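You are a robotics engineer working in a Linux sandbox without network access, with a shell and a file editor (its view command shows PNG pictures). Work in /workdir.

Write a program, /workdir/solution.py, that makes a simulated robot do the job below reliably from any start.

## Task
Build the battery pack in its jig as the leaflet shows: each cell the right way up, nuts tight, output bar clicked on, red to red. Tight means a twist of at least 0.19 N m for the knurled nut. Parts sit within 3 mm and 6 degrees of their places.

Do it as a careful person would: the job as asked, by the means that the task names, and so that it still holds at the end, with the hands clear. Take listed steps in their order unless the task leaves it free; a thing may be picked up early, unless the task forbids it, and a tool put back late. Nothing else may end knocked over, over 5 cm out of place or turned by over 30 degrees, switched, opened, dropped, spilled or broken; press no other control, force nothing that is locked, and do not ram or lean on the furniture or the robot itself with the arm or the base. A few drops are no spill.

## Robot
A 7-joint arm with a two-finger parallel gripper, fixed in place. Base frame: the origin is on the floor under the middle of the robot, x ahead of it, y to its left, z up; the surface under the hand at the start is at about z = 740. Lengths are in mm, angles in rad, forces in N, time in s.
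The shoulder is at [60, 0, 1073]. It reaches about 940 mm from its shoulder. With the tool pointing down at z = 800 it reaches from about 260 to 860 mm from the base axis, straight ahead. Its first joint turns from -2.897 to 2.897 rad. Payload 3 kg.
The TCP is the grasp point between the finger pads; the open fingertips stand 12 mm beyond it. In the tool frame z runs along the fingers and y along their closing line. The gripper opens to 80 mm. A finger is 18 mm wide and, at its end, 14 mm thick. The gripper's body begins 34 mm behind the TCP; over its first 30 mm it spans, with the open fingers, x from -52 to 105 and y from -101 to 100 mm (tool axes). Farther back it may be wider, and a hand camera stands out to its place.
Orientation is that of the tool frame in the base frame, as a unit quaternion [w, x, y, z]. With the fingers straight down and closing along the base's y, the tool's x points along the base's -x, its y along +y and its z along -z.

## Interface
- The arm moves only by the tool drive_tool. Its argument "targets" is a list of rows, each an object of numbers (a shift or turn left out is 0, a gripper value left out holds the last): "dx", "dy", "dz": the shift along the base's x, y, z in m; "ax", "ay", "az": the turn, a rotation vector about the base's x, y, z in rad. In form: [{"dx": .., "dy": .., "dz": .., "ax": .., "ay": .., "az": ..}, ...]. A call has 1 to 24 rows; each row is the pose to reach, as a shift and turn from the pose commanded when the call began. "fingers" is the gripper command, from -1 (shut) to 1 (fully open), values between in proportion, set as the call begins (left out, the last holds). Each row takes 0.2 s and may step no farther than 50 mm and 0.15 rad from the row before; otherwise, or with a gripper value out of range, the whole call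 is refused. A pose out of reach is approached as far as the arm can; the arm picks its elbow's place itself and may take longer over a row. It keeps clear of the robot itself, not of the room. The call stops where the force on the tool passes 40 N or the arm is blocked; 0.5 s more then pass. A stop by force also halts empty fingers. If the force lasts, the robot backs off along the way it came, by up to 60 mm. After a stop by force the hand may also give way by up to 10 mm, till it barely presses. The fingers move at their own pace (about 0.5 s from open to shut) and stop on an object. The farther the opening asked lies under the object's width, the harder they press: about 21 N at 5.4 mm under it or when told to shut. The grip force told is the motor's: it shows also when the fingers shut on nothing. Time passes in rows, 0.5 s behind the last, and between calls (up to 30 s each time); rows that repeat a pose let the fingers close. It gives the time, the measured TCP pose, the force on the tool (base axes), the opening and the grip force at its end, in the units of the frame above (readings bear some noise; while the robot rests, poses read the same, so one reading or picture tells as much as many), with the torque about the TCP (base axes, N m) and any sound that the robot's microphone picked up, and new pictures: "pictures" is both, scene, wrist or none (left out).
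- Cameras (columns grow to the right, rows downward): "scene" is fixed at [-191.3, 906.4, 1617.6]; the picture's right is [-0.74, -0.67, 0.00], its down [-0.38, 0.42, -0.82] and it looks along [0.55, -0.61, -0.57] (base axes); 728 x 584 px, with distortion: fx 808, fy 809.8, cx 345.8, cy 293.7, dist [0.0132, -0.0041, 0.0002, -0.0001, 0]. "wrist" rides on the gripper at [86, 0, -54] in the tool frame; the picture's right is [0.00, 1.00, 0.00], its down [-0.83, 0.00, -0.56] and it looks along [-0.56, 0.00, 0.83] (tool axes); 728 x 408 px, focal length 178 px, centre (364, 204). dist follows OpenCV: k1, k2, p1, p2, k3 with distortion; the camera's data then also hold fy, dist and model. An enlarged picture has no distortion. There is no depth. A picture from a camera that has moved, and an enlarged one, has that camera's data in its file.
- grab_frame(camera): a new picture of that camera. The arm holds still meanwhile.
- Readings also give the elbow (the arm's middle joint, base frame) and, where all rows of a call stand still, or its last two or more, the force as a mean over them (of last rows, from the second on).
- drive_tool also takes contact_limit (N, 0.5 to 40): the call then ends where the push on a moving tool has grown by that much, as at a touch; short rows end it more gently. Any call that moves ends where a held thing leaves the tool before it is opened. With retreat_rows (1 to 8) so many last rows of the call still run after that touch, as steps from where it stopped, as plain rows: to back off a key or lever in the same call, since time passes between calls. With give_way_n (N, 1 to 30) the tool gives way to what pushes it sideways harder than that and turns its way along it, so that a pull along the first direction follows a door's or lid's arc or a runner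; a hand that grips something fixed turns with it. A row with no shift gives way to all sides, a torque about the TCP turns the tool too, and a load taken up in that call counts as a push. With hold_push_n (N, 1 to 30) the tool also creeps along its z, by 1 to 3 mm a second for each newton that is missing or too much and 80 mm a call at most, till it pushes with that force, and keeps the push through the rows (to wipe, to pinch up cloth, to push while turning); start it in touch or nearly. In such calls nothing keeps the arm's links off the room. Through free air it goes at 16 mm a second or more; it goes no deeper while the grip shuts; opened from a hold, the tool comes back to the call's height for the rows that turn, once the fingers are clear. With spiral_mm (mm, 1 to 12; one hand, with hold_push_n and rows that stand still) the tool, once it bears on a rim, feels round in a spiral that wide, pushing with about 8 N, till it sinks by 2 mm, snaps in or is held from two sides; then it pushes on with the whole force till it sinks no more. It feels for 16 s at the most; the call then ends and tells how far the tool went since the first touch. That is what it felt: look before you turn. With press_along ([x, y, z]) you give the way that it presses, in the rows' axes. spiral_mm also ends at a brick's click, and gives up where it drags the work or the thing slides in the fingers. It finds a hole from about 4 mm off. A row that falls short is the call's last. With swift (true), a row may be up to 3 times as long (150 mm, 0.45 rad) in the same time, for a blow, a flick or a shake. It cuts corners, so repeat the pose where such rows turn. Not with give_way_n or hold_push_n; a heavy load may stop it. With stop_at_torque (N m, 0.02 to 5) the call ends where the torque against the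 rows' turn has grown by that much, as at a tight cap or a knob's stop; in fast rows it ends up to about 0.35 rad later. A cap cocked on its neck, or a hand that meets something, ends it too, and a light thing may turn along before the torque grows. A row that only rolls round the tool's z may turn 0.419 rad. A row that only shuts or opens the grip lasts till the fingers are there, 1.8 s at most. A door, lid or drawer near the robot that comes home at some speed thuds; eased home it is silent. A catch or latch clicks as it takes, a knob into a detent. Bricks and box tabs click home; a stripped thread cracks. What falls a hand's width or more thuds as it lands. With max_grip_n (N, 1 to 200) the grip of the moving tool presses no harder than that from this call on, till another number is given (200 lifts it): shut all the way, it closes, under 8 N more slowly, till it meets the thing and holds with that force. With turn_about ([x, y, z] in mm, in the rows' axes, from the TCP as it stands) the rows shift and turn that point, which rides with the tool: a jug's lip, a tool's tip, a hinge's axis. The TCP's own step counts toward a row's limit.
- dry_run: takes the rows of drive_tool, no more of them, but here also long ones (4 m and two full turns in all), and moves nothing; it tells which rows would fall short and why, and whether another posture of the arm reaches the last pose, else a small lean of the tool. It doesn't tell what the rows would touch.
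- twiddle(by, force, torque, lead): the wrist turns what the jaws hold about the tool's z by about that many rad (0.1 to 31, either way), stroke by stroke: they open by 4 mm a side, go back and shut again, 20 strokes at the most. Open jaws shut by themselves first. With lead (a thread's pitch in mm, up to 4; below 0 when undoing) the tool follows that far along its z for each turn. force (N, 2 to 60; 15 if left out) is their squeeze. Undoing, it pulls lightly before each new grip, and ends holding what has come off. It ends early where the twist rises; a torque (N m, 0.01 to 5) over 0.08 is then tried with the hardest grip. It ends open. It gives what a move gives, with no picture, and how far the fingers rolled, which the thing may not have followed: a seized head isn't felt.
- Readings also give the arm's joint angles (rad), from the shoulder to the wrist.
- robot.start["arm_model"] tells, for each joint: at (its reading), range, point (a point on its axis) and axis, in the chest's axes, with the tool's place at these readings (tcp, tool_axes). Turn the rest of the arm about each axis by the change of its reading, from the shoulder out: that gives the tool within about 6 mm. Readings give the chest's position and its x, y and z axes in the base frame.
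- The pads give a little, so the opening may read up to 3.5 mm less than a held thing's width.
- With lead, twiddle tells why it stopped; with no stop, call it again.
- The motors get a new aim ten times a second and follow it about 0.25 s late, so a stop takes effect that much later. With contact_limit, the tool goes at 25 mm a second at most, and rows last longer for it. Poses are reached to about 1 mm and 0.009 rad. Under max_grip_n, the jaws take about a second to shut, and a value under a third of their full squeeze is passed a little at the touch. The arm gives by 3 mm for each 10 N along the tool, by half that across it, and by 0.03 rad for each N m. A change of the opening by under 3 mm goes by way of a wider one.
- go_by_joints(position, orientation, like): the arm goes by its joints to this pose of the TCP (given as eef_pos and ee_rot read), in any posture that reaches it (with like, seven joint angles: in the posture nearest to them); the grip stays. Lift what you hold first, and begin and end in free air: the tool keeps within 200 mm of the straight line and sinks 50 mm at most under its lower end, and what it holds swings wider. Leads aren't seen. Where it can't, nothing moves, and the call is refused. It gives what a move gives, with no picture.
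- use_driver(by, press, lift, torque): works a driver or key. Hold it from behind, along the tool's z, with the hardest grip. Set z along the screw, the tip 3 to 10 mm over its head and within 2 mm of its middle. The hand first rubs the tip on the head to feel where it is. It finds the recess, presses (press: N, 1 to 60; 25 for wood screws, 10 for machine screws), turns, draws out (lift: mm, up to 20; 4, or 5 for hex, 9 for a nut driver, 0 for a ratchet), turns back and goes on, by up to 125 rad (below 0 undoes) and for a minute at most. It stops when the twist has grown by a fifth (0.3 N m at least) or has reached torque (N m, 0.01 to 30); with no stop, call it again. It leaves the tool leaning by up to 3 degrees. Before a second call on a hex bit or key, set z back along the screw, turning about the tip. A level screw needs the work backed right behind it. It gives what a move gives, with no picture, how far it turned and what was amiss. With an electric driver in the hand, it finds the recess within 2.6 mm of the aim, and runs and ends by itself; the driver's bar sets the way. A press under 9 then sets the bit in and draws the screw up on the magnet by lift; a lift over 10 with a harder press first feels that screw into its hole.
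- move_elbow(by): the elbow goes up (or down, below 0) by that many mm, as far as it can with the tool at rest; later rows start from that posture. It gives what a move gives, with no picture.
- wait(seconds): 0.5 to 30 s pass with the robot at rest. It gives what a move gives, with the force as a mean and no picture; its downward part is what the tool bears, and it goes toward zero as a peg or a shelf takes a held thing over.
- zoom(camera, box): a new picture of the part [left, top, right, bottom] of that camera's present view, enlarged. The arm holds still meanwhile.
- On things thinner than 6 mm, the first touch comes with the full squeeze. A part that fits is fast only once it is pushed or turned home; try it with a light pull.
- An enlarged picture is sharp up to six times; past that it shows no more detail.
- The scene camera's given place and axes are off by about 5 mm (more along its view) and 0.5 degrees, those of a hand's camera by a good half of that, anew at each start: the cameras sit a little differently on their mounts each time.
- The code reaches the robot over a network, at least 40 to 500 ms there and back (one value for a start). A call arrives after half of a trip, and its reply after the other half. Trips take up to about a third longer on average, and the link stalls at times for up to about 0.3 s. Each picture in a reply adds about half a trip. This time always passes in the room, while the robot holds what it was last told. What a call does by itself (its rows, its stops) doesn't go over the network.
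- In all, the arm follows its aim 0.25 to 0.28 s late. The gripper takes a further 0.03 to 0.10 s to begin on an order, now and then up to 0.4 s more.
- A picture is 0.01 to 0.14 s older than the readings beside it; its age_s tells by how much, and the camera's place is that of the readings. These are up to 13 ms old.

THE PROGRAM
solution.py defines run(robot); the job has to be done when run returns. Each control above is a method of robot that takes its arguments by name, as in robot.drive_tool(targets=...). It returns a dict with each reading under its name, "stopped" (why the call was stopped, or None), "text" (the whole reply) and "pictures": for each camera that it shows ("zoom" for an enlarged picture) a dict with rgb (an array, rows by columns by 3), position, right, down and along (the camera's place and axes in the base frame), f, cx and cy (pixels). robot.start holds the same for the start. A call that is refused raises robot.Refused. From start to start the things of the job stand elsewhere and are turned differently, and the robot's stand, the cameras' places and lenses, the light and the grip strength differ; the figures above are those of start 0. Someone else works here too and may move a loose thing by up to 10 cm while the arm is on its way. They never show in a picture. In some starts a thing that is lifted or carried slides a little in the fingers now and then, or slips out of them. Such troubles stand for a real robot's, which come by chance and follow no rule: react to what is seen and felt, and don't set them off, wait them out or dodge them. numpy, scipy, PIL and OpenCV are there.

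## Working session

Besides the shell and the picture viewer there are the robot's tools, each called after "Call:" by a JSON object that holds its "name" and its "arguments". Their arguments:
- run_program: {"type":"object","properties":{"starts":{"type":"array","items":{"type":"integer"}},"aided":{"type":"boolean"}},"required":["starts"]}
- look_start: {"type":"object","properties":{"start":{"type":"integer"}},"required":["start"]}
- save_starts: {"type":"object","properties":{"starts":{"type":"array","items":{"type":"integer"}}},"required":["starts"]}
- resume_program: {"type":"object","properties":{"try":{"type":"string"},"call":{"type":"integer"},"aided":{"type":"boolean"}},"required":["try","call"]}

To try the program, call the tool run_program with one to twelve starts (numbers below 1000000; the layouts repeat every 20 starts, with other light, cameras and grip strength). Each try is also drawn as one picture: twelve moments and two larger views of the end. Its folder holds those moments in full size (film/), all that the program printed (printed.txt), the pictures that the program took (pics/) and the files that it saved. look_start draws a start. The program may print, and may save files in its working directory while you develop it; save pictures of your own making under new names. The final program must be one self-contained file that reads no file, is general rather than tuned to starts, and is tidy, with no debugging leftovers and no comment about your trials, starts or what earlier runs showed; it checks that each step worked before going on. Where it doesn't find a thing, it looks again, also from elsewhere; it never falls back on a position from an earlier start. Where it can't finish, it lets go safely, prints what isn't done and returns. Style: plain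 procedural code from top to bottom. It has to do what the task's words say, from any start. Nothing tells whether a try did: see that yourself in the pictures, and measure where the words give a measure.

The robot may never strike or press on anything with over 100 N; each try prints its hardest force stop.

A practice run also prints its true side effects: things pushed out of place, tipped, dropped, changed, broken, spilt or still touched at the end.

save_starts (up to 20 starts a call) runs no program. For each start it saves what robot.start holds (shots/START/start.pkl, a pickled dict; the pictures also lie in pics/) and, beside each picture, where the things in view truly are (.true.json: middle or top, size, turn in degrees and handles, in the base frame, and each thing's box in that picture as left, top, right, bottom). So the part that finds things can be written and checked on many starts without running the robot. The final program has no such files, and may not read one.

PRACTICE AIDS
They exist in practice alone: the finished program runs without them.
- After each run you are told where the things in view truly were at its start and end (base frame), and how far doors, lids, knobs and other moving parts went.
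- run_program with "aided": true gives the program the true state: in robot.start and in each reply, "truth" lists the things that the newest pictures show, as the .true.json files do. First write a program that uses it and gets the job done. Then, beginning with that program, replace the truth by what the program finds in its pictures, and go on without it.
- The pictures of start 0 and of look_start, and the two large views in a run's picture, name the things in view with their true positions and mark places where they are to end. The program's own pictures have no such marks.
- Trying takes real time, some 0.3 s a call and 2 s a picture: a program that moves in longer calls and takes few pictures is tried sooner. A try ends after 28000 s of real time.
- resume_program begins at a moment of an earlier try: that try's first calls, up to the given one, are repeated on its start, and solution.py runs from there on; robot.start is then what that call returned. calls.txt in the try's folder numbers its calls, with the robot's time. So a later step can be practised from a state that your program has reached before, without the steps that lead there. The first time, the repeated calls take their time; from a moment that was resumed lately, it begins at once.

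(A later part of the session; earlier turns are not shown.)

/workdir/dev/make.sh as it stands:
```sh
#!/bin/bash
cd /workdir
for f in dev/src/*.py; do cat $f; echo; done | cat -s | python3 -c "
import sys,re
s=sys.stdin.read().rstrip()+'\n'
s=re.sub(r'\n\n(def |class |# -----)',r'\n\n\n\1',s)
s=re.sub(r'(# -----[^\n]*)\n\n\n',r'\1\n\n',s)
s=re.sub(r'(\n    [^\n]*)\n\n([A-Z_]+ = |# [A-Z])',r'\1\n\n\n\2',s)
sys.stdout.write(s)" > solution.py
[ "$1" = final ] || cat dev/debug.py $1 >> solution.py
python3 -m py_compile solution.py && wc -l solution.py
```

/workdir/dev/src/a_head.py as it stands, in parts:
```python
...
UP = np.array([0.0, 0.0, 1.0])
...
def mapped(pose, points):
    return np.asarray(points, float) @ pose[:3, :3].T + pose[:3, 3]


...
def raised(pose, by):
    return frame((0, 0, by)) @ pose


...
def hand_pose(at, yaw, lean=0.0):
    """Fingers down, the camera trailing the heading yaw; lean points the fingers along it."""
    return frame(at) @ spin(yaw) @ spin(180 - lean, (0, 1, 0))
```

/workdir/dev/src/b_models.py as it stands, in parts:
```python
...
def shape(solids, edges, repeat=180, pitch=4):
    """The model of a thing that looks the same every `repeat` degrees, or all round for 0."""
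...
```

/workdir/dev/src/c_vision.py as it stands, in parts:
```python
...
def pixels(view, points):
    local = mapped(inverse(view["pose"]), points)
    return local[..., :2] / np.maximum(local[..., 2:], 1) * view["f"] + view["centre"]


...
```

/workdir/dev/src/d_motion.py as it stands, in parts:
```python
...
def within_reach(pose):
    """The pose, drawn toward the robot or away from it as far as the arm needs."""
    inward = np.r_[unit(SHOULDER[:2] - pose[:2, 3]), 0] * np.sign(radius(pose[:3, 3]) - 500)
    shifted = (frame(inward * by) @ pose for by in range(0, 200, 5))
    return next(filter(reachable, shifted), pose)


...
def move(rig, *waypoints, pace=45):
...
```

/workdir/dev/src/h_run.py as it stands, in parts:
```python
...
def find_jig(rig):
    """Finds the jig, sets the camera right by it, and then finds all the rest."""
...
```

Call:
{"name": "run_program", "arguments": {"starts": [17,11,7,10,1,13], "aided": true}}

```text
start 17: the program ran to its end; ended at 1353 s after 552 calls; force stops 0; side effects: none; picture: runs/020_start17/film.png
truly, at the start (base frame, mm): lithium cell middle [691.0, 619.0, 775.0], turned 2.0 degrees; lithium cell middle [800.0, 444.0, 775.0], turned -33.0 degrees; lithium cell middle [592.0, 498.0, 780.0], turned -90.0 degrees; lithium cell middle [648.0, 545.0, 780.0], turned -90.0 degrees; lithium cell middle [462.0, 217.0, 775.0], turned 80.0 degrees; lithium cell middle [731.0, 476.0, 775.0], turned 97.0 degrees; lithium cell middle [592.0, 451.0, 780.0], turned -90.0 degrees; lithium cell middle [648.0, 404.0, 780.0], turned -90.0 degrees; upper holder middle [767.0, 235.0, 749.0], turned -93.0 degrees; red bus bar middle [642.0, -118.0, 759.0], turned 173.0 degrees; blue bus bar middle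 [497.0, 59.0, 753.0], turned -42.0 degrees; black bus bar middle [439.0, -99.0, 753.0], turned -168.0 degrees; pack lid middle [759.0, -63.0, 756.0], turned -85.0 degrees; knurled nut middle [693.0, -119.0, 753.0], turned -85.0 degrees; knurled nut middle [666.0, -206.0, 751.0], turned -105.0 degrees; output bar middle [685.0, -16.0, 760.0], turned -85.0 degrees
truly, at the end (base frame, mm): lithium cell middle [599.0, 261.0, 785.0], turned 81.0 degrees; upper holder middle [620.0, 220.0, 815.0], turned -90.0 degrees; pack lid middle [620.0, 220.0, 829.0], turned -91.0 degrees; knurled nut middle [621.0, 302.0, 839.0], turned -151.0 degrees; knurled nut middle [619.0, 138.0, 839.0], turned 27.0 degrees; output bar middle [620.0, 220.0, 847.0], turned -90.0 degrees; cell holder middle [620.0, 220.0, 796.0], turned -91.0 degrees; leaflet middle [928.0, 239.0, 873.0], turned -90.0 degrees; cell stand middle [620.0, 475.0, 749.0], turned -90.0 degrees; pack board middle [690.0, -74.0, 747.0], turned -85.0 degrees
The battery pack is built.
calls 552 pictures 113 clock 1353 real 2103 cpu 39 {'drive_tool': 808, 'go_by_joints': 12, 'zoom': 134, 'twiddle': 1085}

start 11: the program ran to its end; ended at 1367 s after 521 calls; force stops 0; side effects: none; picture: runs/020_start11/film.png
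truly, at the start (base frame, mm): lithium cell middle [461.0, 415.0, 775.0], turned 67.0 degrees; lithium cell middle [638.0, 424.0, 780.0], turned -88.0 degrees; lithium cell middle [580.0, 469.0, 780.0], turned -88.0 degrees; lithium cell middle [634.0, 518.0, 780.0], turned -88.0 degrees; lithium cell middle [521.0, 277.0, 775.0], turned 89.0 degrees; lithium cell middle [636.0, 471.0, 780.0], turned -88.0 degrees; lithium cell middle [582.0, 422.0, 780.0], turned -88.0 degrees; lithium cell middle [640.0, 377.0, 780.0], turned -88.0 degrees; upper holder middle [802.0, 480.0, 749.0], turned -8.0 degrees; red bus bar middle [486.0, -210.0, 759.0], turned -38.0 degrees; blue bus bar middle [443.0, -4.0, 757.0], turned 7.0 degrees; black bus bar middle [507.0, -87.0, 759.0], turned -114.0 degrees; pack lid middle [641.0, -126.0, 756.0], turned -91.0 degrees; knurled nut middle [570.0, -175.0, 753.0], turned -91.0 degrees; knurled nut middle [565.0, -261.0, 751.0], turned 70.0 degrees; output bar middle [752.0, 87.0, 755.0], turned 20.0 degrees
truly, at the end (base frame, mm): lithium cell middle [600.0, 156.0, 785.0], turned -93.0 degrees; lithium cell middle [599.0, 210.0, 785.0], turned 44.0 degrees; lithium cell middle [599.0, 183.0, 785.0], turned -96.0 degrees; upper holder middle [621.0, 170.0, 815.0], turned -90.0 degrees; pack lid middle [621.0, 170.0, 829.0], turned -90.0 degrees; knurled nut middle [621.0, 88.0, 839.0], turned -57.0 degrees; knurled nut middle [620.0, 252.0, 839.0], turned -157.0 degrees; output bar middle [620.0, 170.0, 847.0], turned -89.0 degrees; cell holder middle [620.0, 170.0, 796.0], turned -90.0 degrees; leaflet middle [953.0, 148.0, 873.0], turned -91.0 degrees; cell stand middle [609.0, 446.0, 749.0], turned -88.0 degrees; pack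 board middle [571.0, -130.0, 747.0], turned -91.0 degrees
Trying again: the red bus bar is not in the fingers.
The battery pack is built.
calls 521 pictures 111 clock 1366 real 1761 cpu 52 {'drive_tool': 829, 'go_by_joints': 11, 'zoom': 139, 'twiddle': 706}

start 7: the program ran to its end; ended at 1388 s after 586 calls; force stops 0; side effects: none; picture: runs/020_start7/film.png
truly, at the start (base frame, mm): lithium cell middle [522.0, 514.0, 775.0], turned 174.0 degrees; lithium cell middle [648.0, 402.0, 780.0], turned -90.0 degrees; lithium cell middle [592.0, 449.0, 780.0], turned -90.0 degrees; lithium cell middle [648.0, 496.0, 780.0], turned -90.0 degrees; lithium cell middle [494.0, 206.0, 775.0], turned -101.0 degrees; lithium cell middle [648.0, 449.0, 780.0], turned -90.0 degrees; lithium cell middle [592.0, 402.0, 780.0], turned -90.0 degrees; lithium cell middle [648.0, 355.0, 780.0], turned -90.0 degrees; upper holder middle [791.0, 405.0, 749.0], turned -115.0 degrees; red bus bar middle [608.0, -180.0, 759.0], turned -166.0 degrees; blue bus bar middle [512.0, 2.0, 757.0], turned 109.0 degrees; black bus bar middle [543.0, -107.0, 759.0], turned -114.0 degrees; pack lid middle [716.0, -77.0, 756.0], turned -87.0 degrees; knurled nut middle [649.0, -130.0, 753.0], turned -87.0 degrees; knurled nut middle [698.0, -275.0, 747.0], turned 38.0 degrees; output bar middle [644.0, -28.0, 760.0], turned -87.0 degrees
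truly, at the end (base frame, mm): upper holder middle [620.0, 170.0, 815.0], turned -90.0 degrees; pack lid middle [620.0, 170.0, 829.0], turned 90.0 degrees; knurled nut middle [619.0, 88.0, 840.0], turned 95.0 degrees; knurled nut middle [620.0, 252.0, 839.0], turned -130.0 degrees; output bar middle [620.0, 170.0, 847.0], turned -90.0 degrees; cell holder middle [620.0, 170.0, 796.0], turned -90.0 degrees; leaflet middle [906.0, 44.0, 873.0], turned -99.0 degrees; cell stand middle [620.0, 425.0, 749.0], turned -90.0 degrees; pack board middle [648.0, -86.0, 747.0], turned -87.0 degrees
Trying again: the minus cell is not in the fingers.
Trying again: the lid is not in the fingers.
The battery pack is built.
calls 586 pictures 125 clock 1388 real 2026 cpu 60 {'drive_tool': 917, 'go_by_joints': 14, 'zoom': 149, 'twiddle': 861}

start 10: the program ran to its end; ended at 1537 s after 603 calls; force stops 0; side effects: none; picture: runs/020_start10/film.png
truly, at the start (base frame, mm): lithium cell middle [477.0, 533.0, 775.0], turned -70.0 degrees; lithium cell middle [655.0, 413.0, 780.0], turned -124.0 degrees; lithium cell middle [635.0, 483.0, 780.0], turned -124.0 degrees; lithium cell middle [708.0, 491.0, 780.0], turned -124.0 degrees; lithium cell middle [443.0, 209.0, 775.0], turned -148.0 degrees; lithium cell middle [682.0, 452.0, 780.0], turned -124.0 degrees; lithium cell middle [609.0, 444.0, 780.0], turned -124.0 degrees; lithium cell middle [629.0, 374.0, 780.0], turned -124.0 degrees; upper holder middle [372.0, 277.0, 749.0], turned 87.0 degrees; red bus bar middle [495.0, -176.0, 757.0], turned 33.0 degrees; blue bus bar middle [538.0, 22.0, 759.0], turned -161.0 degrees; black bus bar middle [403.0, -35.0, 753.0], turned -116.0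 degrees; pack lid middle [695.0, -95.0, 756.0], turned -90.0 degrees; knurled nut middle [625.0, -145.0, 753.0], turned -90.0 degrees; knurled nut middle [444.0, -266.0, 747.0], turned -52.0 degrees; output bar middle [625.0, -42.0, 760.0], turned -90.0 degrees
truly, at the end (base frame, mm): lithium cell middle [548.0, 130.0, 785.0], turned -150.0 degrees; upper holder middle [570.0, 170.0, 815.0], turned 90.0 degrees; pack lid middle [570.0, 170.0, 829.0], turned -90.0 degrees; knurled nut middle [571.0, 252.0, 839.0], turned -150.0 degrees; knurled nut middle [569.0, 88.0, 839.0], turned -26.0 degrees; output bar middle [570.0, 170.0, 847.0], turned -90.0 degrees; cell holder middle [570.0, 170.0, 796.0], turned -91.0 degrees; leaflet middle [879.0, 178.0, 873.0], turned -82.0 degrees; pack board middle [625.0, -100.0, 747.0], turned -90.0 degrees; cell stand middle [645.0, 448.0, 749.0], turned -124.0 degrees
Trying again: the minus cell is not in the fingers.
Trying again: the minus cell is no longer where it was.
Trying again: the nut is no longer where it was.
The battery pack is built.
calls 603 pictures 140 clock 1537 real 2125 cpu 75 {'drive_tool': 905, 'go_by_joints': 14, 'zoom': 168, 'twiddle': 946}

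start 1: the program ran to its end; ended at 1348 s after 527 calls; force stops 0; side effects: none; picture: runs/020_start1/film.png
truly, at the start (base frame, mm): lithium cell middle [525.0, 381.0, 775.0], turned 167.0 degrees; lithium cell middle [707.0, 315.0, 780.0], turned -87.0 degrees; lithium cell middle [649.0, 359.0, 780.0], turned -87.0 degrees; lithium cell middle [703.0, 409.0, 780.0], turned -87.0 degrees; lithium cell middle [582.0, 110.0, 775.0], turned 140.0 degrees; lithium cell middle [705.0, 362.0, 780.0], turned -87.0 degrees; lithium cell middle [651.0, 312.0, 780.0], turned -87.0 degrees; lithium cell middle [710.0, 268.0, 780.0], turned -87.0 degrees; upper holder middle [822.0, 149.0, 749.0], turned -104.0 degrees; red bus bar middle [670.0, -291.0, 759.0], turned -89.0 degrees; blue bus bar middle [477.0, 8.0, 753.0], turned -143.0 degrees; black bus bar middle [669.0, -226.0, 759.0], turned -89.0 degrees; pack lid middle [806.0, -222.0, 756.0], turned -89.0 degrees; knurled nut middle [688.0, -337.0, 753.0], turned 58.0 degrees; knurled nut middle [800.0, -359.0, 751.0], turned 169.0 degrees; output bar middle [737.0, -157.0, 760.0], turned 93.0 degrees
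truly, at the end (base frame, mm): lithium cell middle [691.0, 111.0, 785.0], turned 81.0 degrees; upper holder middle [669.0, 70.0, 815.0], turned -90.0 degrees; pack lid middle [669.0, 70.0, 829.0], turned -90.0 degrees; knurled nut middle [669.0, -12.0, 839.0], turned 76.0 degrees; knurled nut middle [670.0, 152.0, 839.0], turned 169.0 degrees; output bar middle [670.0, 70.0, 847.0], turned -90.0 degrees; cell holder middle [670.0, 70.0, 796.0], turned -90.0 degrees; cell stand middle [678.0, 337.0, 749.0], turned -87.0 degrees; leaflet middle [1014.0, 15.0, 873.0], turned -91.0 degrees; pack board middle [736.0, -229.0, 747.0], turned -89.0 degrees
Trying again: the output bar is no longer where it was.
The battery pack is built.
calls 527 pictures 112 clock 1348 real 1929 cpu 32 {'drive_tool': 869, 'go_by_joints': 12, 'zoom': 144, 'twiddle': 856}

start 13: the program ran to its end; ended at 1201 s after 495 calls; force stops 0; side effects: none; picture: runs/020_start13/film.png
truly, at the start (base frame, mm): lithium cell middle [577.0, 402.0, 775.0], turned 139.0 degrees; lithium cell middle [755.0, 233.0, 775.0], turned -117.0 degrees; lithium cell middle [642.0, 399.0, 780.0], turned -90.0 degrees; lithium cell middle [698.0, 446.0, 780.0], turned -90.0 degrees; lithium cell middle [566.0, 251.0, 775.0], turned 156.0 degrees; lithium cell middle [698.0, 399.0, 780.0], turned -90.0 degrees; lithium cell middle [642.0, 352.0, 780.0], turned -90.0 degrees; lithium cell middle [698.0, 305.0, 780.0], turned -90.0 degrees; upper holder middle [675.0, 562.0, 749.0], turned -172.0 degrees; red bus bar middle [465.0, -267.0, 753.0], turned 37.0 degrees; blue bus bar middle [461.0, 9.0, 753.0], turned -147.0 degrees; black bus bar middle [678.0, -140.0, 759.0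], turned -17.0 degrees; pack lid middle [817.0, -165.0, 756.0], turned -93.0 degrees; knurled nut middle [745.0, -212.0, 753.0], turned -93.0 degrees; knurled nut middle [700.0, -295.0, 751.0], turned -145.0 degrees; output bar middle [750.0, -109.0, 760.0], turned -93.0 degrees
truly, at the end (base frame, mm): upper holder middle [670.0, 120.0, 815.0], turned -90.0 degrees; pack lid middle [670.0, 120.0, 829.0], turned -90.0 degrees; knurled nut middle [670.0, 202.0, 840.0], turned 8.0 degrees; knurled nut middle [669.0, 38.0, 839.0], turned -71.0 degrees; output bar middle [670.0, 120.0, 847.0], turned -90.0 degrees; cell holder middle [670.0, 120.0, 796.0], turned -90.0 degrees; cell stand middle [670.0, 375.0, 749.0], turned -90.0 degrees; leaflet middle [1003.0, 42.0, 873.0], turned -92.0 degrees; pack board middle [747.0, -167.0, 747.0], turned -93.0 degrees
The battery pack is built.
calls 495 pictures 103 clock 1201 real 1680 cpu 28 {'drive_tool': 747, 'go_by_joints': 7, 'zoom': 119, 'twiddle': 765}
```

```bash
cd /workdir; for s in 7 13; do echo == $s; grep -E "twid|measure_nut ->|screw|fasten" runs/020_start$s/log.txt | grep -v "twiddle nut" | cut -c1-330; done; ls runs/020_start7; cat runs/020_start7/printed.txt
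```

```text
== 7
[446 859s] fasten -82 False
[475 907s] screw nut False
[480 914s] measure_nut -> 5.86 (1.0s)
[485 981s]     . twidd 0 {'by': 31.0, 'force': 15, 'torque': 0.3, 'lead': 1} [620.2, 88.2, 850.9] F [0.4, -0.5, 0.3] gap 39.0 fingers rolled: 18.85|strokes: 7
[485 981s] twiddle -> False (101.2s)
[486 981s] measure_nut -> 3.13 (1.7s)
[488 1042s]     . twidd 0 {'by': 16.544521941142982, 'force': 15, 'torque': 0.3, 'lead': 1} [619.6, 87.6, 847.4] F [-0.2, 0.2, 0.6] gap 38.0 fingers rolled: 15.708|strokes: 6
[488 1042s] twiddle -> False (154.3s)
[489 1042s] measure_nut -> 1.09 (2.1s)
[492 1051s] fasten 82 True
[520 1098s] screw nut True
[526 1107s] measure_nut -> 6.66 (1.4s)
[527 1170s]     . twidd 0 {'by': 31.0, 'force': 15, 'torque': 0.3, 'lead': 1} [620.8, 252.1, 850.1] F [-0.8, -0.6, -1.1] gap 38.1 fingers rolled: 18.85|strokes: 7
[527 1170s] twiddle -> False (175.4s)
[528 1170s] measure_nut -> 3.52 (3.0s)
[530 1232s]     . twidd 0 {'by': 18.959024672896916, 'force': 15, 'torque': 0.3, 'lead': 1} [620.8, 251.7, 848.3] F [-0.2, 0.4, 1.1] gap 37.9 fingers rolled: 15.708|strokes: 6
[530 1232s] twiddle -> False (192.2s)
[531 1232s] measure_nut -> 1.19 (3.2s)
[534 1281s]     . twidd 0 {'by': 10.0, 'force': 60, 'torque': 0.3, 'lead': 1} [620.9, 251.8, 847.2] F [-0.8, -0.4, 0.5] gap 37.7 fingers rolled: 6.161|strokes: 5|stopped: the twist at the wrist rose to the torque asked for
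[534 1281s] twiddle -> True (156.2s)
[535 1281s] measure_nut -> -0.23 (2.1s)
[538 1287s] fasten -82 True
[538 1287s] screw nut True
[542 1294s] measure_nut -> 0.15 (1.7s)
[544 1309s]     . twidd 0 {'by': 10.0, 'force': 60, 'torque': 0.3, 'lead': 1} [619.2, 87.4, 847.7] F [0.6, -0.2, 0.8] gap 37.7 fingers rolled: 0.576|strokes: 2|stopped: the twist at the wrist rose to the torque asked for
[544 1309s] twiddle -> True (48.9s)
[545 1309s] measure_nut -> 0.30 (2.6s)
[548 1315s] fasten 82 True
[548 1315s] screw nut True
[553 1322s] measure_nut -> -0.16 (1.7s)
[554 1334s]     . twidd 0 {'by': 10.0, 'force': 60, 'torque': 0.3, 'lead': 1} [619.9, 251.1, 845.9] F [0.0, -0.1, 0.0] gap 37.9 fingers rolled: 0.017|strokes: 2|stopped: the twist at the wrist rose to the torque asked for
[554 1334s] twiddle -> True (41.5s)
[555 1334s] measure_nut -> -0.35 (1.8s)
== 13
[360 644s] fasten -82 False
[386 696s] screw nut False
[392 704s] measure_nut -> 6.26 (1.1s)
[393 767s]     . twidd 0 {'by': 31.0, 'force': 15, 'torque': 0.3, 'lead': 1} [669.7, 37.3, 851.2] F [-0.1, 0.8, 0.1] gap 37.9 fingers rolled: 18.85|strokes: 7
[393 767s] twiddle -> False (109.1s)
[394 767s] measure_nut -> 3.30 (1.6s)
[396 828s]     . twidd 0 {'by': 17.584723964667536, 'force': 15, 'torque': 0.3, 'lead': 1} [669.2, 38.0, 848.0] F [0.2, 0.5, 1.1] gap 37.9 fingers rolled: 15.708|strokes: 6
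[396 828s] twiddle -> False (127.3s)
[397 828s] measure_nut -> 1.20 (1.6s)
[400 856s]     . twidd 0 {'by': 4.4251244183086085, 'force': 15, 'torque': 0.3, 'lead': 1} [668.8, 37.7, 846.7] F [0.6, 0.1, 0.4] gap 37.9 fingers rolled: 4.433|strokes: 3
[400 856s] twiddle -> False (54.9s)
[401 856s] measure_nut -> -0.31 (1.2s)
[404 863s] fasten 82 True
[427 901s] screw nut True
[431 907s] measure_nut -> 6.18 (1.4s)
[434 972s]     . twidd 0 {'by': 31.0, 'force': 15, 'torque': 0.3, 'lead': 1} [669.3, 201.2, 850.7] F [-0.4, 0.3, -0.1] gap 38.3 fingers rolled: 18.675|strokes: 7
[434 972s] twiddle -> False (131.9s)
[435 972s] measure_nut -> 3.58 (3.1s)
[436 1042s]     . twidd 0 {'by': 19.341968342660007, 'force': 15, 'torque': 0.3, 'lead': 1} [670.3, 201.1, 848.8] F [0.0, 0.5, 0.6] gap 38.9 fingers rolled: 15.708|strokes: 7
[436 1042s] twiddle -> False (145.7s)
[437 1042s] measure_nut -> 0.76 (2.9s)
[440 1080s]     . twidd 0 {'by': 10.0, 'force': 60, 'torque': 0.3, 'lead': 1} [670.0, 201.4, 847.6] F [-0.4, -0.2, -0.2] gap 37.8 fingers rolled: 3.211|strokes: 4|stopped: the twist at the wrist rose to the torque asked for
[440 1080s] twiddle -> True (90.7s)
[441 1080s] measure_nut -> 0.52 (1.6s)
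[444 1085s] fasten -82 True
[444 1085s] screw nut True
[450 1094s] measure_nut -> -0.17 (1.0s)
[451 1122s]     . twidd 0 {'by': 10.0, 'force': 60, 'torque': 0.3, 'lead': 1} [669.1, 37.4, 845.9] F [-0.7, -0.3, -0.9] gap 39.1 fingers rolled: 3.91|strokes: 4|stopped: the twist at the wrist rose to the torque asked for
[451 1122s] twiddle -> True (71.5s)
[452 1122s] measure_nut -> -0.21 (2.8s)
[455 1127s] fasten 82 True
[455 1127s] screw nut True
[459 1134s] measure_nut -> 0.66 (1.4s)
[462 1148s]     . twidd 0 {'by': 10.0, 'force': 60, 'torque': 0.3, 'lead': 1} [669.8, 201.1, 847.5] F [-0.1, 0.7, 0.1] gap 37.8 fingers rolled: 0.035|strokes: 2|stopped: the twist at the wrist rose to the torque asked for
[462 1148s] twiddle -> True (40.9s)
[463 1148s] measure_nut -> 0.79 (1.5s)
calls.txt
film
film.png
fits.pkl
log.txt
pics
printed.txt
solution.py
Trying again: the minus cell is not in the fingers.
Trying again: the lid is not in the fingers.
The battery pack is built.
calls 586 pictures 125 clock 1388 real 2026 cpu 60 {'drive_tool': 917, 'go_by_joints': 14, 'zoom': 149, 'twiddle': 861}
```

View /workdir/runs/020_start7/film.png

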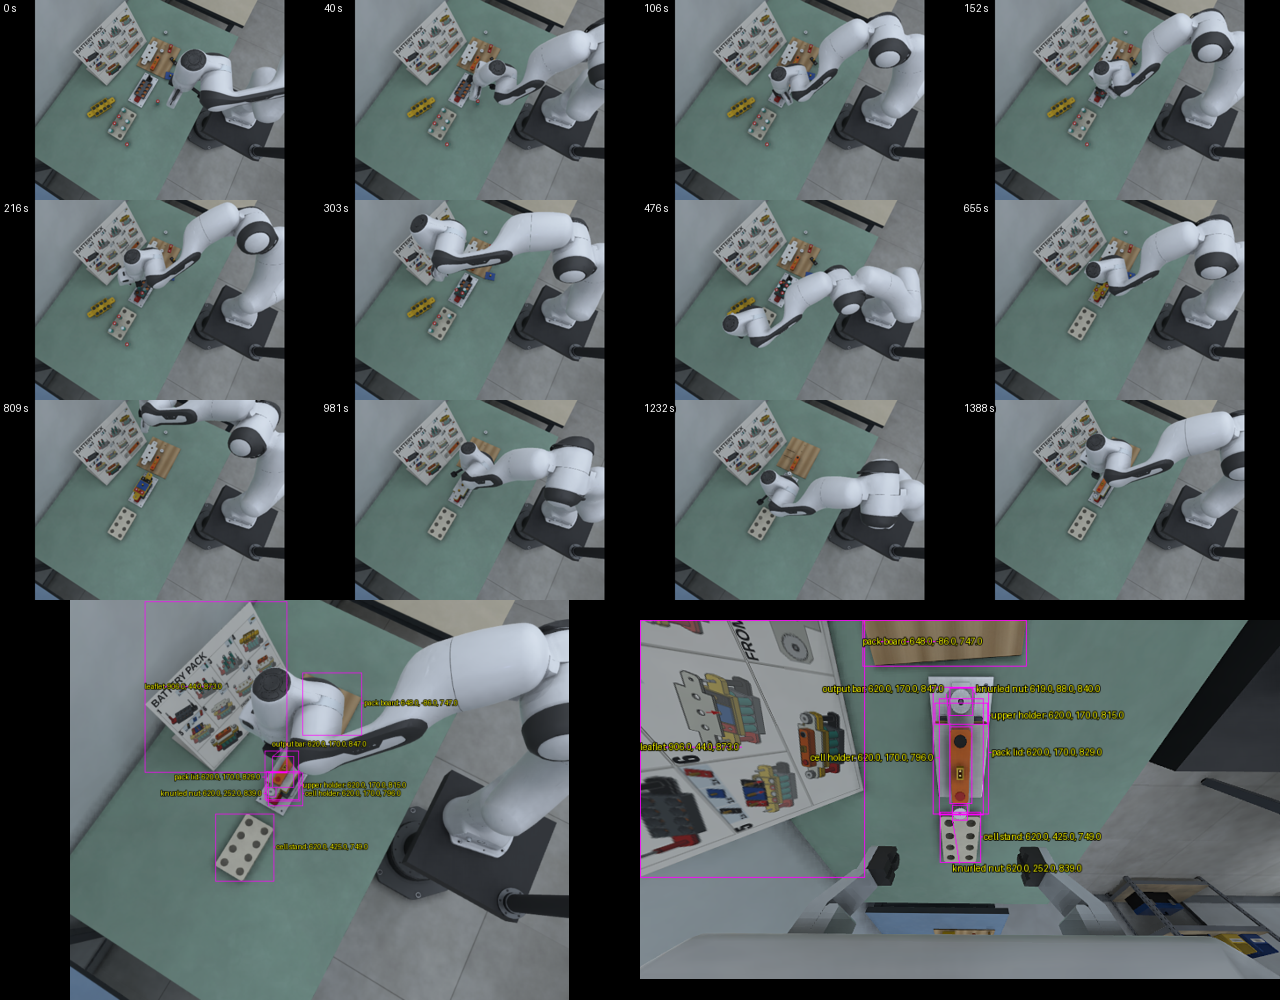

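```bash
cd /workdir; grep -ih "crack\|heard" runs/020_*/log.txt | sed 's/.*gap [0-9.]* //' | sort | uniq -c | sort -rn | head; grep -c . runs/020_start7/calls.txt; tail -3 runs/020_start7/calls.txt; tail -2 runs/020_start13/calls.txt; grep -h "calibrate ->" runs/020_*/log.txt | cut -c1-200
cat > dev/x_leaf.py <<'E'

def build(rig, steps):
    find_jig(rig)
    leaf = next(t for t in rig.things if t['kind'] == 'leaflet')['pose']
    for k, y in enumerate((100, -100)):
        spot = mapped(leaf, [75, y, 130]); ahead = np.degrees(np.arctan2(leaf[1, 0], leaf[0, 0]))
        move(rig, within_reach(raised(rig.tool, 0)), within_reach(hand_pose(spot - leaf[:3, 0] * 230 + 120 * UP, ahead, 25)))
        lens = {"pose": rig.tool @ rig.lens, "f": rig.focal, "centre": np.array([364, 204])}
        u = pixels(lens, spot)
        for j, dv in enumerate((-35, 35)):
            p = rig.robot.zoom(camera='wrist', box=[int(u[0] - 75), int(max(0, u[1] + dv - 42)), int(u[0] + 75), int(max(0, u[1] + dv - 42) + 84)])['pictures']['zoom']
            cv2.imwrite(f'leaf{k}{j}.png', p['rgb'][..., ::-1])
E
dev/make.sh dev/x_leaf.py
```

```text
      5 heard: snap|stopped in row 14: the force on the tool changed by as much as was asked; the commanded pose now lies on the row's line, as far along as the tool got
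      1 heard: thud|stopped in row 9: the held thing left the tool; the commanded pose is now the measured one
      1 heard: thud|stopped in row 22: the held thing left the tool; the commanded pose is now the measured one
      1 heard: snap|stopped in row 12: the force on the tool changed by as much as was asked; the commanded pose now lies on the row's line, as far along as the tool got
586
584 1385.9 s drive_tool
585 1386.1 s zoom
586 1388.1 s drive_tool
494 1199.0 s zoom
495 1200.9 s drive_tool
[25 54s] calibrate -> mount [ 2.53  1.69 -4.11] [-0.4   3.4   1.52] jig [669.2  70.  740. ] tilt 0.0 yaw 90.0  (3.1s)
[25 54s] calibrate -> mount [-2.14 -0.97  3.25] [-2.02 -6.44  0.7 ] jig [570.5 169.9 739.9] tilt 0.1 yaw 90.0  (3.1s)
[25 55s] calibrate -> mount [-0.45  3.05  3.06] [-0.27 -5.69  1.14] jig [620.5 169.8 740. ] tilt 0.0 yaw 89.9  (1.1s)
[25 48s] calibrate -> mount [ 0.93  0.55 -2.75] [-6.99 -2.49  8.21] jig [669.3 119.5 739.7] tilt 0.1 yaw 90.0  (1.0s)
[26 50s] calibrate -> mount [ 0.9   0.3  -4.32] [-0.11 -2.55  4.07] jig [620.  220.8 739.8] tilt 0.0 yaw 90.0  (2.1s)
[25 51s] calibrate -> mount [ 1.26 -0.94 -0.53] [-1.35 -2.1  -3.78] jig [620.3 169.2 740.1] tilt 0.0 yaw 90.0  (1.1s)
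1440 solution.py
```

Call:
{"name": "run_program", "arguments": {"starts": [3,8,14], "aided": true}}

```text
start 3: the program ran to its end; ended at 75 s after 33 calls; force stops 0; side effects: none; picture: runs/021_start3/film.png
truly, at the start (base frame, mm): lithium cell middle [642.0, 546.0, 780.0], turned -90.0 degrees; lithium cell middle [698.0, 452.0, 780.0], turned -90.0 degrees; lithium cell middle [642.0, 499.0, 780.0], turned -90.0 degrees; lithium cell middle [698.0, 546.0, 780.0], turned -90.0 degrees; lithium cell middle [569.0, 278.0, 775.0], turned 132.0 degrees; lithium cell middle [776.0, 443.0, 775.0], turned 124.0 degrees; lithium cell middle [642.0, 452.0, 780.0], turned -90.0 degrees; lithium cell middle [698.0, 405.0, 780.0], turned -90.0 degrees; upper holder middle [639.0, 661.0, 749.0], turned 18.0 degrees; red bus bar middle [624.0, -127.0, 759.0], turned 152.0 degrees; blue bus bar middle [652.0, 67.0, 759.0], turned -139.0 degrees; black bus bar middle [665.0, -34.0, 759.0], turned -93.0 degrees; pack lid middle [802.0, -42.0, 756.0], turned -93.0 degrees; knurled nut middle [729.0, -123.0, 753.0], turned 138.0 degrees; knurled nut middle [735.0, -221.0, 747.0], turned -36.0 degrees; output bar middle [735.0, 15.0, 760.0], turned -93.0 degrees
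truly, at the end (base frame, mm): lithium cell middle [642.0, 546.0, 780.0], turned -90.0 degrees; lithium cell middle [698.0, 452.0, 780.0], turned -90.0 degrees; lithium cell middle [642.0, 499.0, 780.0], turned -90.0 degrees; lithium cell middle [698.0, 546.0, 780.0], turned -90.0 degrees; lithium cell middle [776.0, 443.0, 775.0], turned 124.0 degrees; lithium cell middle [642.0, 452.0, 780.0], turned -90.0 degrees; lithium cell middle [698.0, 405.0, 780.0], turned -90.0 degrees; upper holder middle [639.0, 661.0, 749.0], turned 18.0 degrees; red bus bar middle [624.0, -127.0, 759.0], turned 152.0 degrees; blue bus bar middle [652.0, 67.0, 759.0], turned -139.0 degrees; black bus bar middle [665.0, -34.0, 759.0], turned -93.0 degrees; pack lid middle [802.0, -42.0, 756.0], turned -93.0 degrees; knurled nut middle [729.0, -123.0, 753.0], turned 138.0 degrees; knurled nut middle [735.0, -221.0, 747.0], turned -36.0 degrees; output bar middle [735.0, 15.0, 760.0], turned -93.0 degrees; cell holder middle [670.0, 220.0, 796.0], turned -90.0 degrees
The battery pack is built.
calls 33 pictures 15 clock 74 real 91 cpu 14 {'drive_tool': 48, 'go_by_joints': 2, 'zoom': 23}

start 8: the program ran to its end; ended at 81 s after 33 calls; force stops 0; side effects: none; picture: runs/021_start8/film.png
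truly, at the start (base frame, mm): lithium cell middle [522.0, 285.0, 775.0], turned 2.0 degrees; lithium cell middle [710.0, 321.0, 780.0], turned -90.0 degrees; lithium cell middle [654.0, 368.0, 780.0], turned -90.0 degrees; lithium cell middle [710.0, 415.0, 780.0], turned -90.0 degrees; lithium cell middle [576.0, 208.0, 775.0], turned 12.0 degrees; lithium cell middle [710.0, 368.0, 780.0], turned -90.0 degrees; lithium cell middle [654.0, 321.0, 780.0], turned -90.0 degrees; lithium cell middle [710.0, 274.0, 780.0], turned -90.0 degrees; upper holder middle [795.0, 300.0, 749.0], turned -90.0 degrees; red bus bar middle [650.0, -331.0, 758.0], turned 135.0 degrees; blue bus bar middle [655.0, -98.0, 759.0], turned 10.0 degrees; black bus bar middle [636.0, -188.0, 759.0], turned 116.0 degrees; pack lid middle [793.0, -193.0, 756.0], turned -91.0 degrees; knurled nut middle [711.0, -230.0, 753.0], turned 88.0 degrees; knurled nut middle [813.0, -358.0, 747.0], turned -40.0 degrees; output bar middle [724.0, -138.0, 760.0], turned -91.0 degrees
truly, at the end (base frame, mm): lithium cell middle [522.0, 285.0, 775.0], turned 2.0 degrees; lithium cell middle [710.0, 321.0, 780.0], turned -90.0 degrees; lithium cell middle [654.0, 368.0, 780.0], turned -90.0 degrees; lithium cell middle [710.0, 415.0, 780.0], turned -90.0 degrees; lithium cell middle [576.0, 208.0, 775.0], turned 12.0 degrees; lithium cell middle [710.0, 368.0, 780.0], turned -90.0 degrees; lithium cell middle [654.0, 321.0, 780.0], turned -90.0 degrees; lithium cell middle [710.0, 274.0, 780.0], turned -90.0 degrees; upper holder middle [795.0, 300.0, 749.0], turned -90.0 degrees; red bus bar middle [650.0, -331.0, 758.0], turned 135.0 degrees; blue bus bar middle [655.0, -98.0, 759.0], turned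 10.0 degrees; black bus bar middle [636.0, -188.0, 759.0], turned 116.0 degrees; pack lid middle [793.0, -193.0, 756.0], turned -91.0 degrees; knurled nut middle [711.0, -230.0, 753.0], turned 88.0 degrees; knurled nut middle [813.0, -358.0, 747.0], turned -40.0 degrees; output bar middle [724.0, -138.0, 760.0], turned -91.0 degrees
The battery pack is built.
calls 33 pictures 15 clock 81 real 93 cpu 14 {'drive_tool': 50, 'go_by_joints': 2, 'zoom': 25}

start 14: the program ran to its end; ended at 78 s after 34 calls; force stops 0; side effects: none; picture: runs/021_start14/film.png
truly, at the start (base frame, mm): lithium cell middle [383.0, 363.0, 775.0], turned 99.0 degrees; lithium cell middle [588.0, 275.0, 780.0], turned -94.0 degrees; lithium cell middle [536.0, 326.0, 780.0], turned -94.0 degrees; lithium cell middle [595.0, 368.0, 780.0], turned -94.0 degrees; lithium cell middle [438.0, 214.0, 775.0], turned 122.0 degrees; lithium cell middle [591.0, 322.0, 780.0], turned -94.0 degrees; lithium cell middle [532.0, 279.0, 780.0], turned -94.0 degrees; lithium cell middle [584.0, 228.0, 780.0], turned -94.0 degrees; upper holder middle [702.0, 279.0, 749.0], turned 108.0 degrees; red bus bar middle [341.0, -248.0, 753.0], turned 88.0 degrees; blue bus bar middle [416.0, -103.0, 753.0], turned 136.0 degrees; black bus bar middle [528.0, -166.0, 759.0], turned -7.0 degrees; pack lid middle [699.0, -187.0, 756.0], turned -88.0 degrees; knurled nut middle [630.0, -239.0, 753.0], turned -88.0 degrees; knurled nut middle [675.0, -395.0, 747.0], turned 34.0 degrees; output bar middle [593.0, -94.0, 760.0], turned -4.0 degrees
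truly, at the end (base frame, mm): lithium cell middle [383.0, 363.0, 775.0], turned 99.0 degrees; lithium cell middle [588.0, 275.0, 780.0], turned -94.0 degrees; lithium cell middle [536.0, 326.0, 780.0], turned -94.0 degrees; lithium cell middle [595.0, 368.0, 780.0], turned -94.0 degrees; lithium cell middle [438.0, 214.0, 775.0], turned 122.0 degrees; lithium cell middle [591.0, 322.0, 780.0], turned -94.0 degrees; lithium cell middle [532.0, 279.0, 780.0], turned -94.0 degrees; lithium cell middle [584.0, 228.0, 780.0], turned -94.0 degrees; upper holder middle [702.0, 279.0, 749.0], turned 108.0 degrees; blue bus bar middle [416.0, -103.0, 753.0], turned 136.0 degrees; pack lid middle [699.0, -187.0, 756.0], turned -88.0 degrees; knurled nut middle [630.0, -239.0, 753.0], turned -88.0 degrees; knurled nut middle [675.0, -395.0, 747.0], turned 34.0 degrees; output bar middle [593.0, -94.0, 760.0], turned -4.0 degrees; cell holder middle [570.0, 70.0, 796.0], turned -90.0 degrees; pack board middle [629.0, -194.0, 747.0], turned -88.0 degrees
The battery pack is built.
calls 34 pictures 15 clock 78 real 95 cpu 15 {'drive_tool': 51, 'go_by_joints': 2, 'zoom': 23}
```

```bash
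cd /workdir; python3 - <<'E'
import cv2,numpy as np
rows=[]
for s in (3,8,14):
    ims=[cv2.imread(f'runs/021_start{s}/leaf{k}{j}.png') for k in (0,1) for j in (0,1)]
    rows.append(np.hstack([cv2.resize(i,(400,224),interpolation=cv2.INTER_AREA) for i in ims]))
cv2.imwrite('/tmp/a.png',np.vstack(rows))
E
```

```text
(no output)
```

View /tmp/a.png

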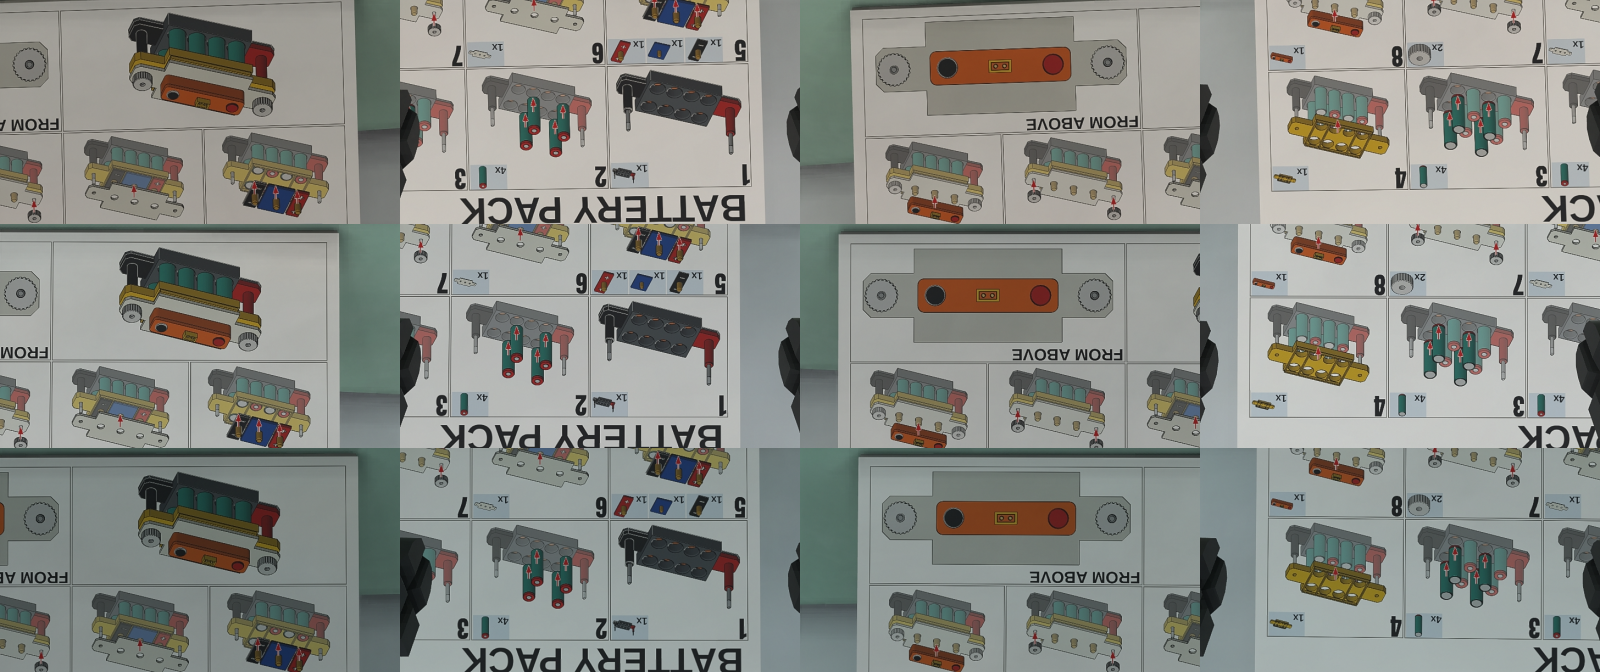

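```bash
cd /workdir; python3 - <<'E'
import cv2,numpy as np
a=cv2.imread('runs/021_start8/leaf01.png')[::-1,::-1]; b=cv2.imread('runs/021_start8/leaf11.png')[::-1,::-1]; print(a.shape)
f=lambda im,x0,x1,y0,y1: cv2.resize(im[int(y0*im.shape[0]):int(y1*im.shape[0]),int(x0*im.shape[1]):int(x1*im.shape[1])],(600,500),interpolation=cv2.INTER_CUBIC)
cv2.imwrite('/tmp/a.png',np.hstack([f(a,.51,.88,.12,.7),f(b,.17,.53,.12,.7)]))
E
```

```text
(408, 728, 3)
```

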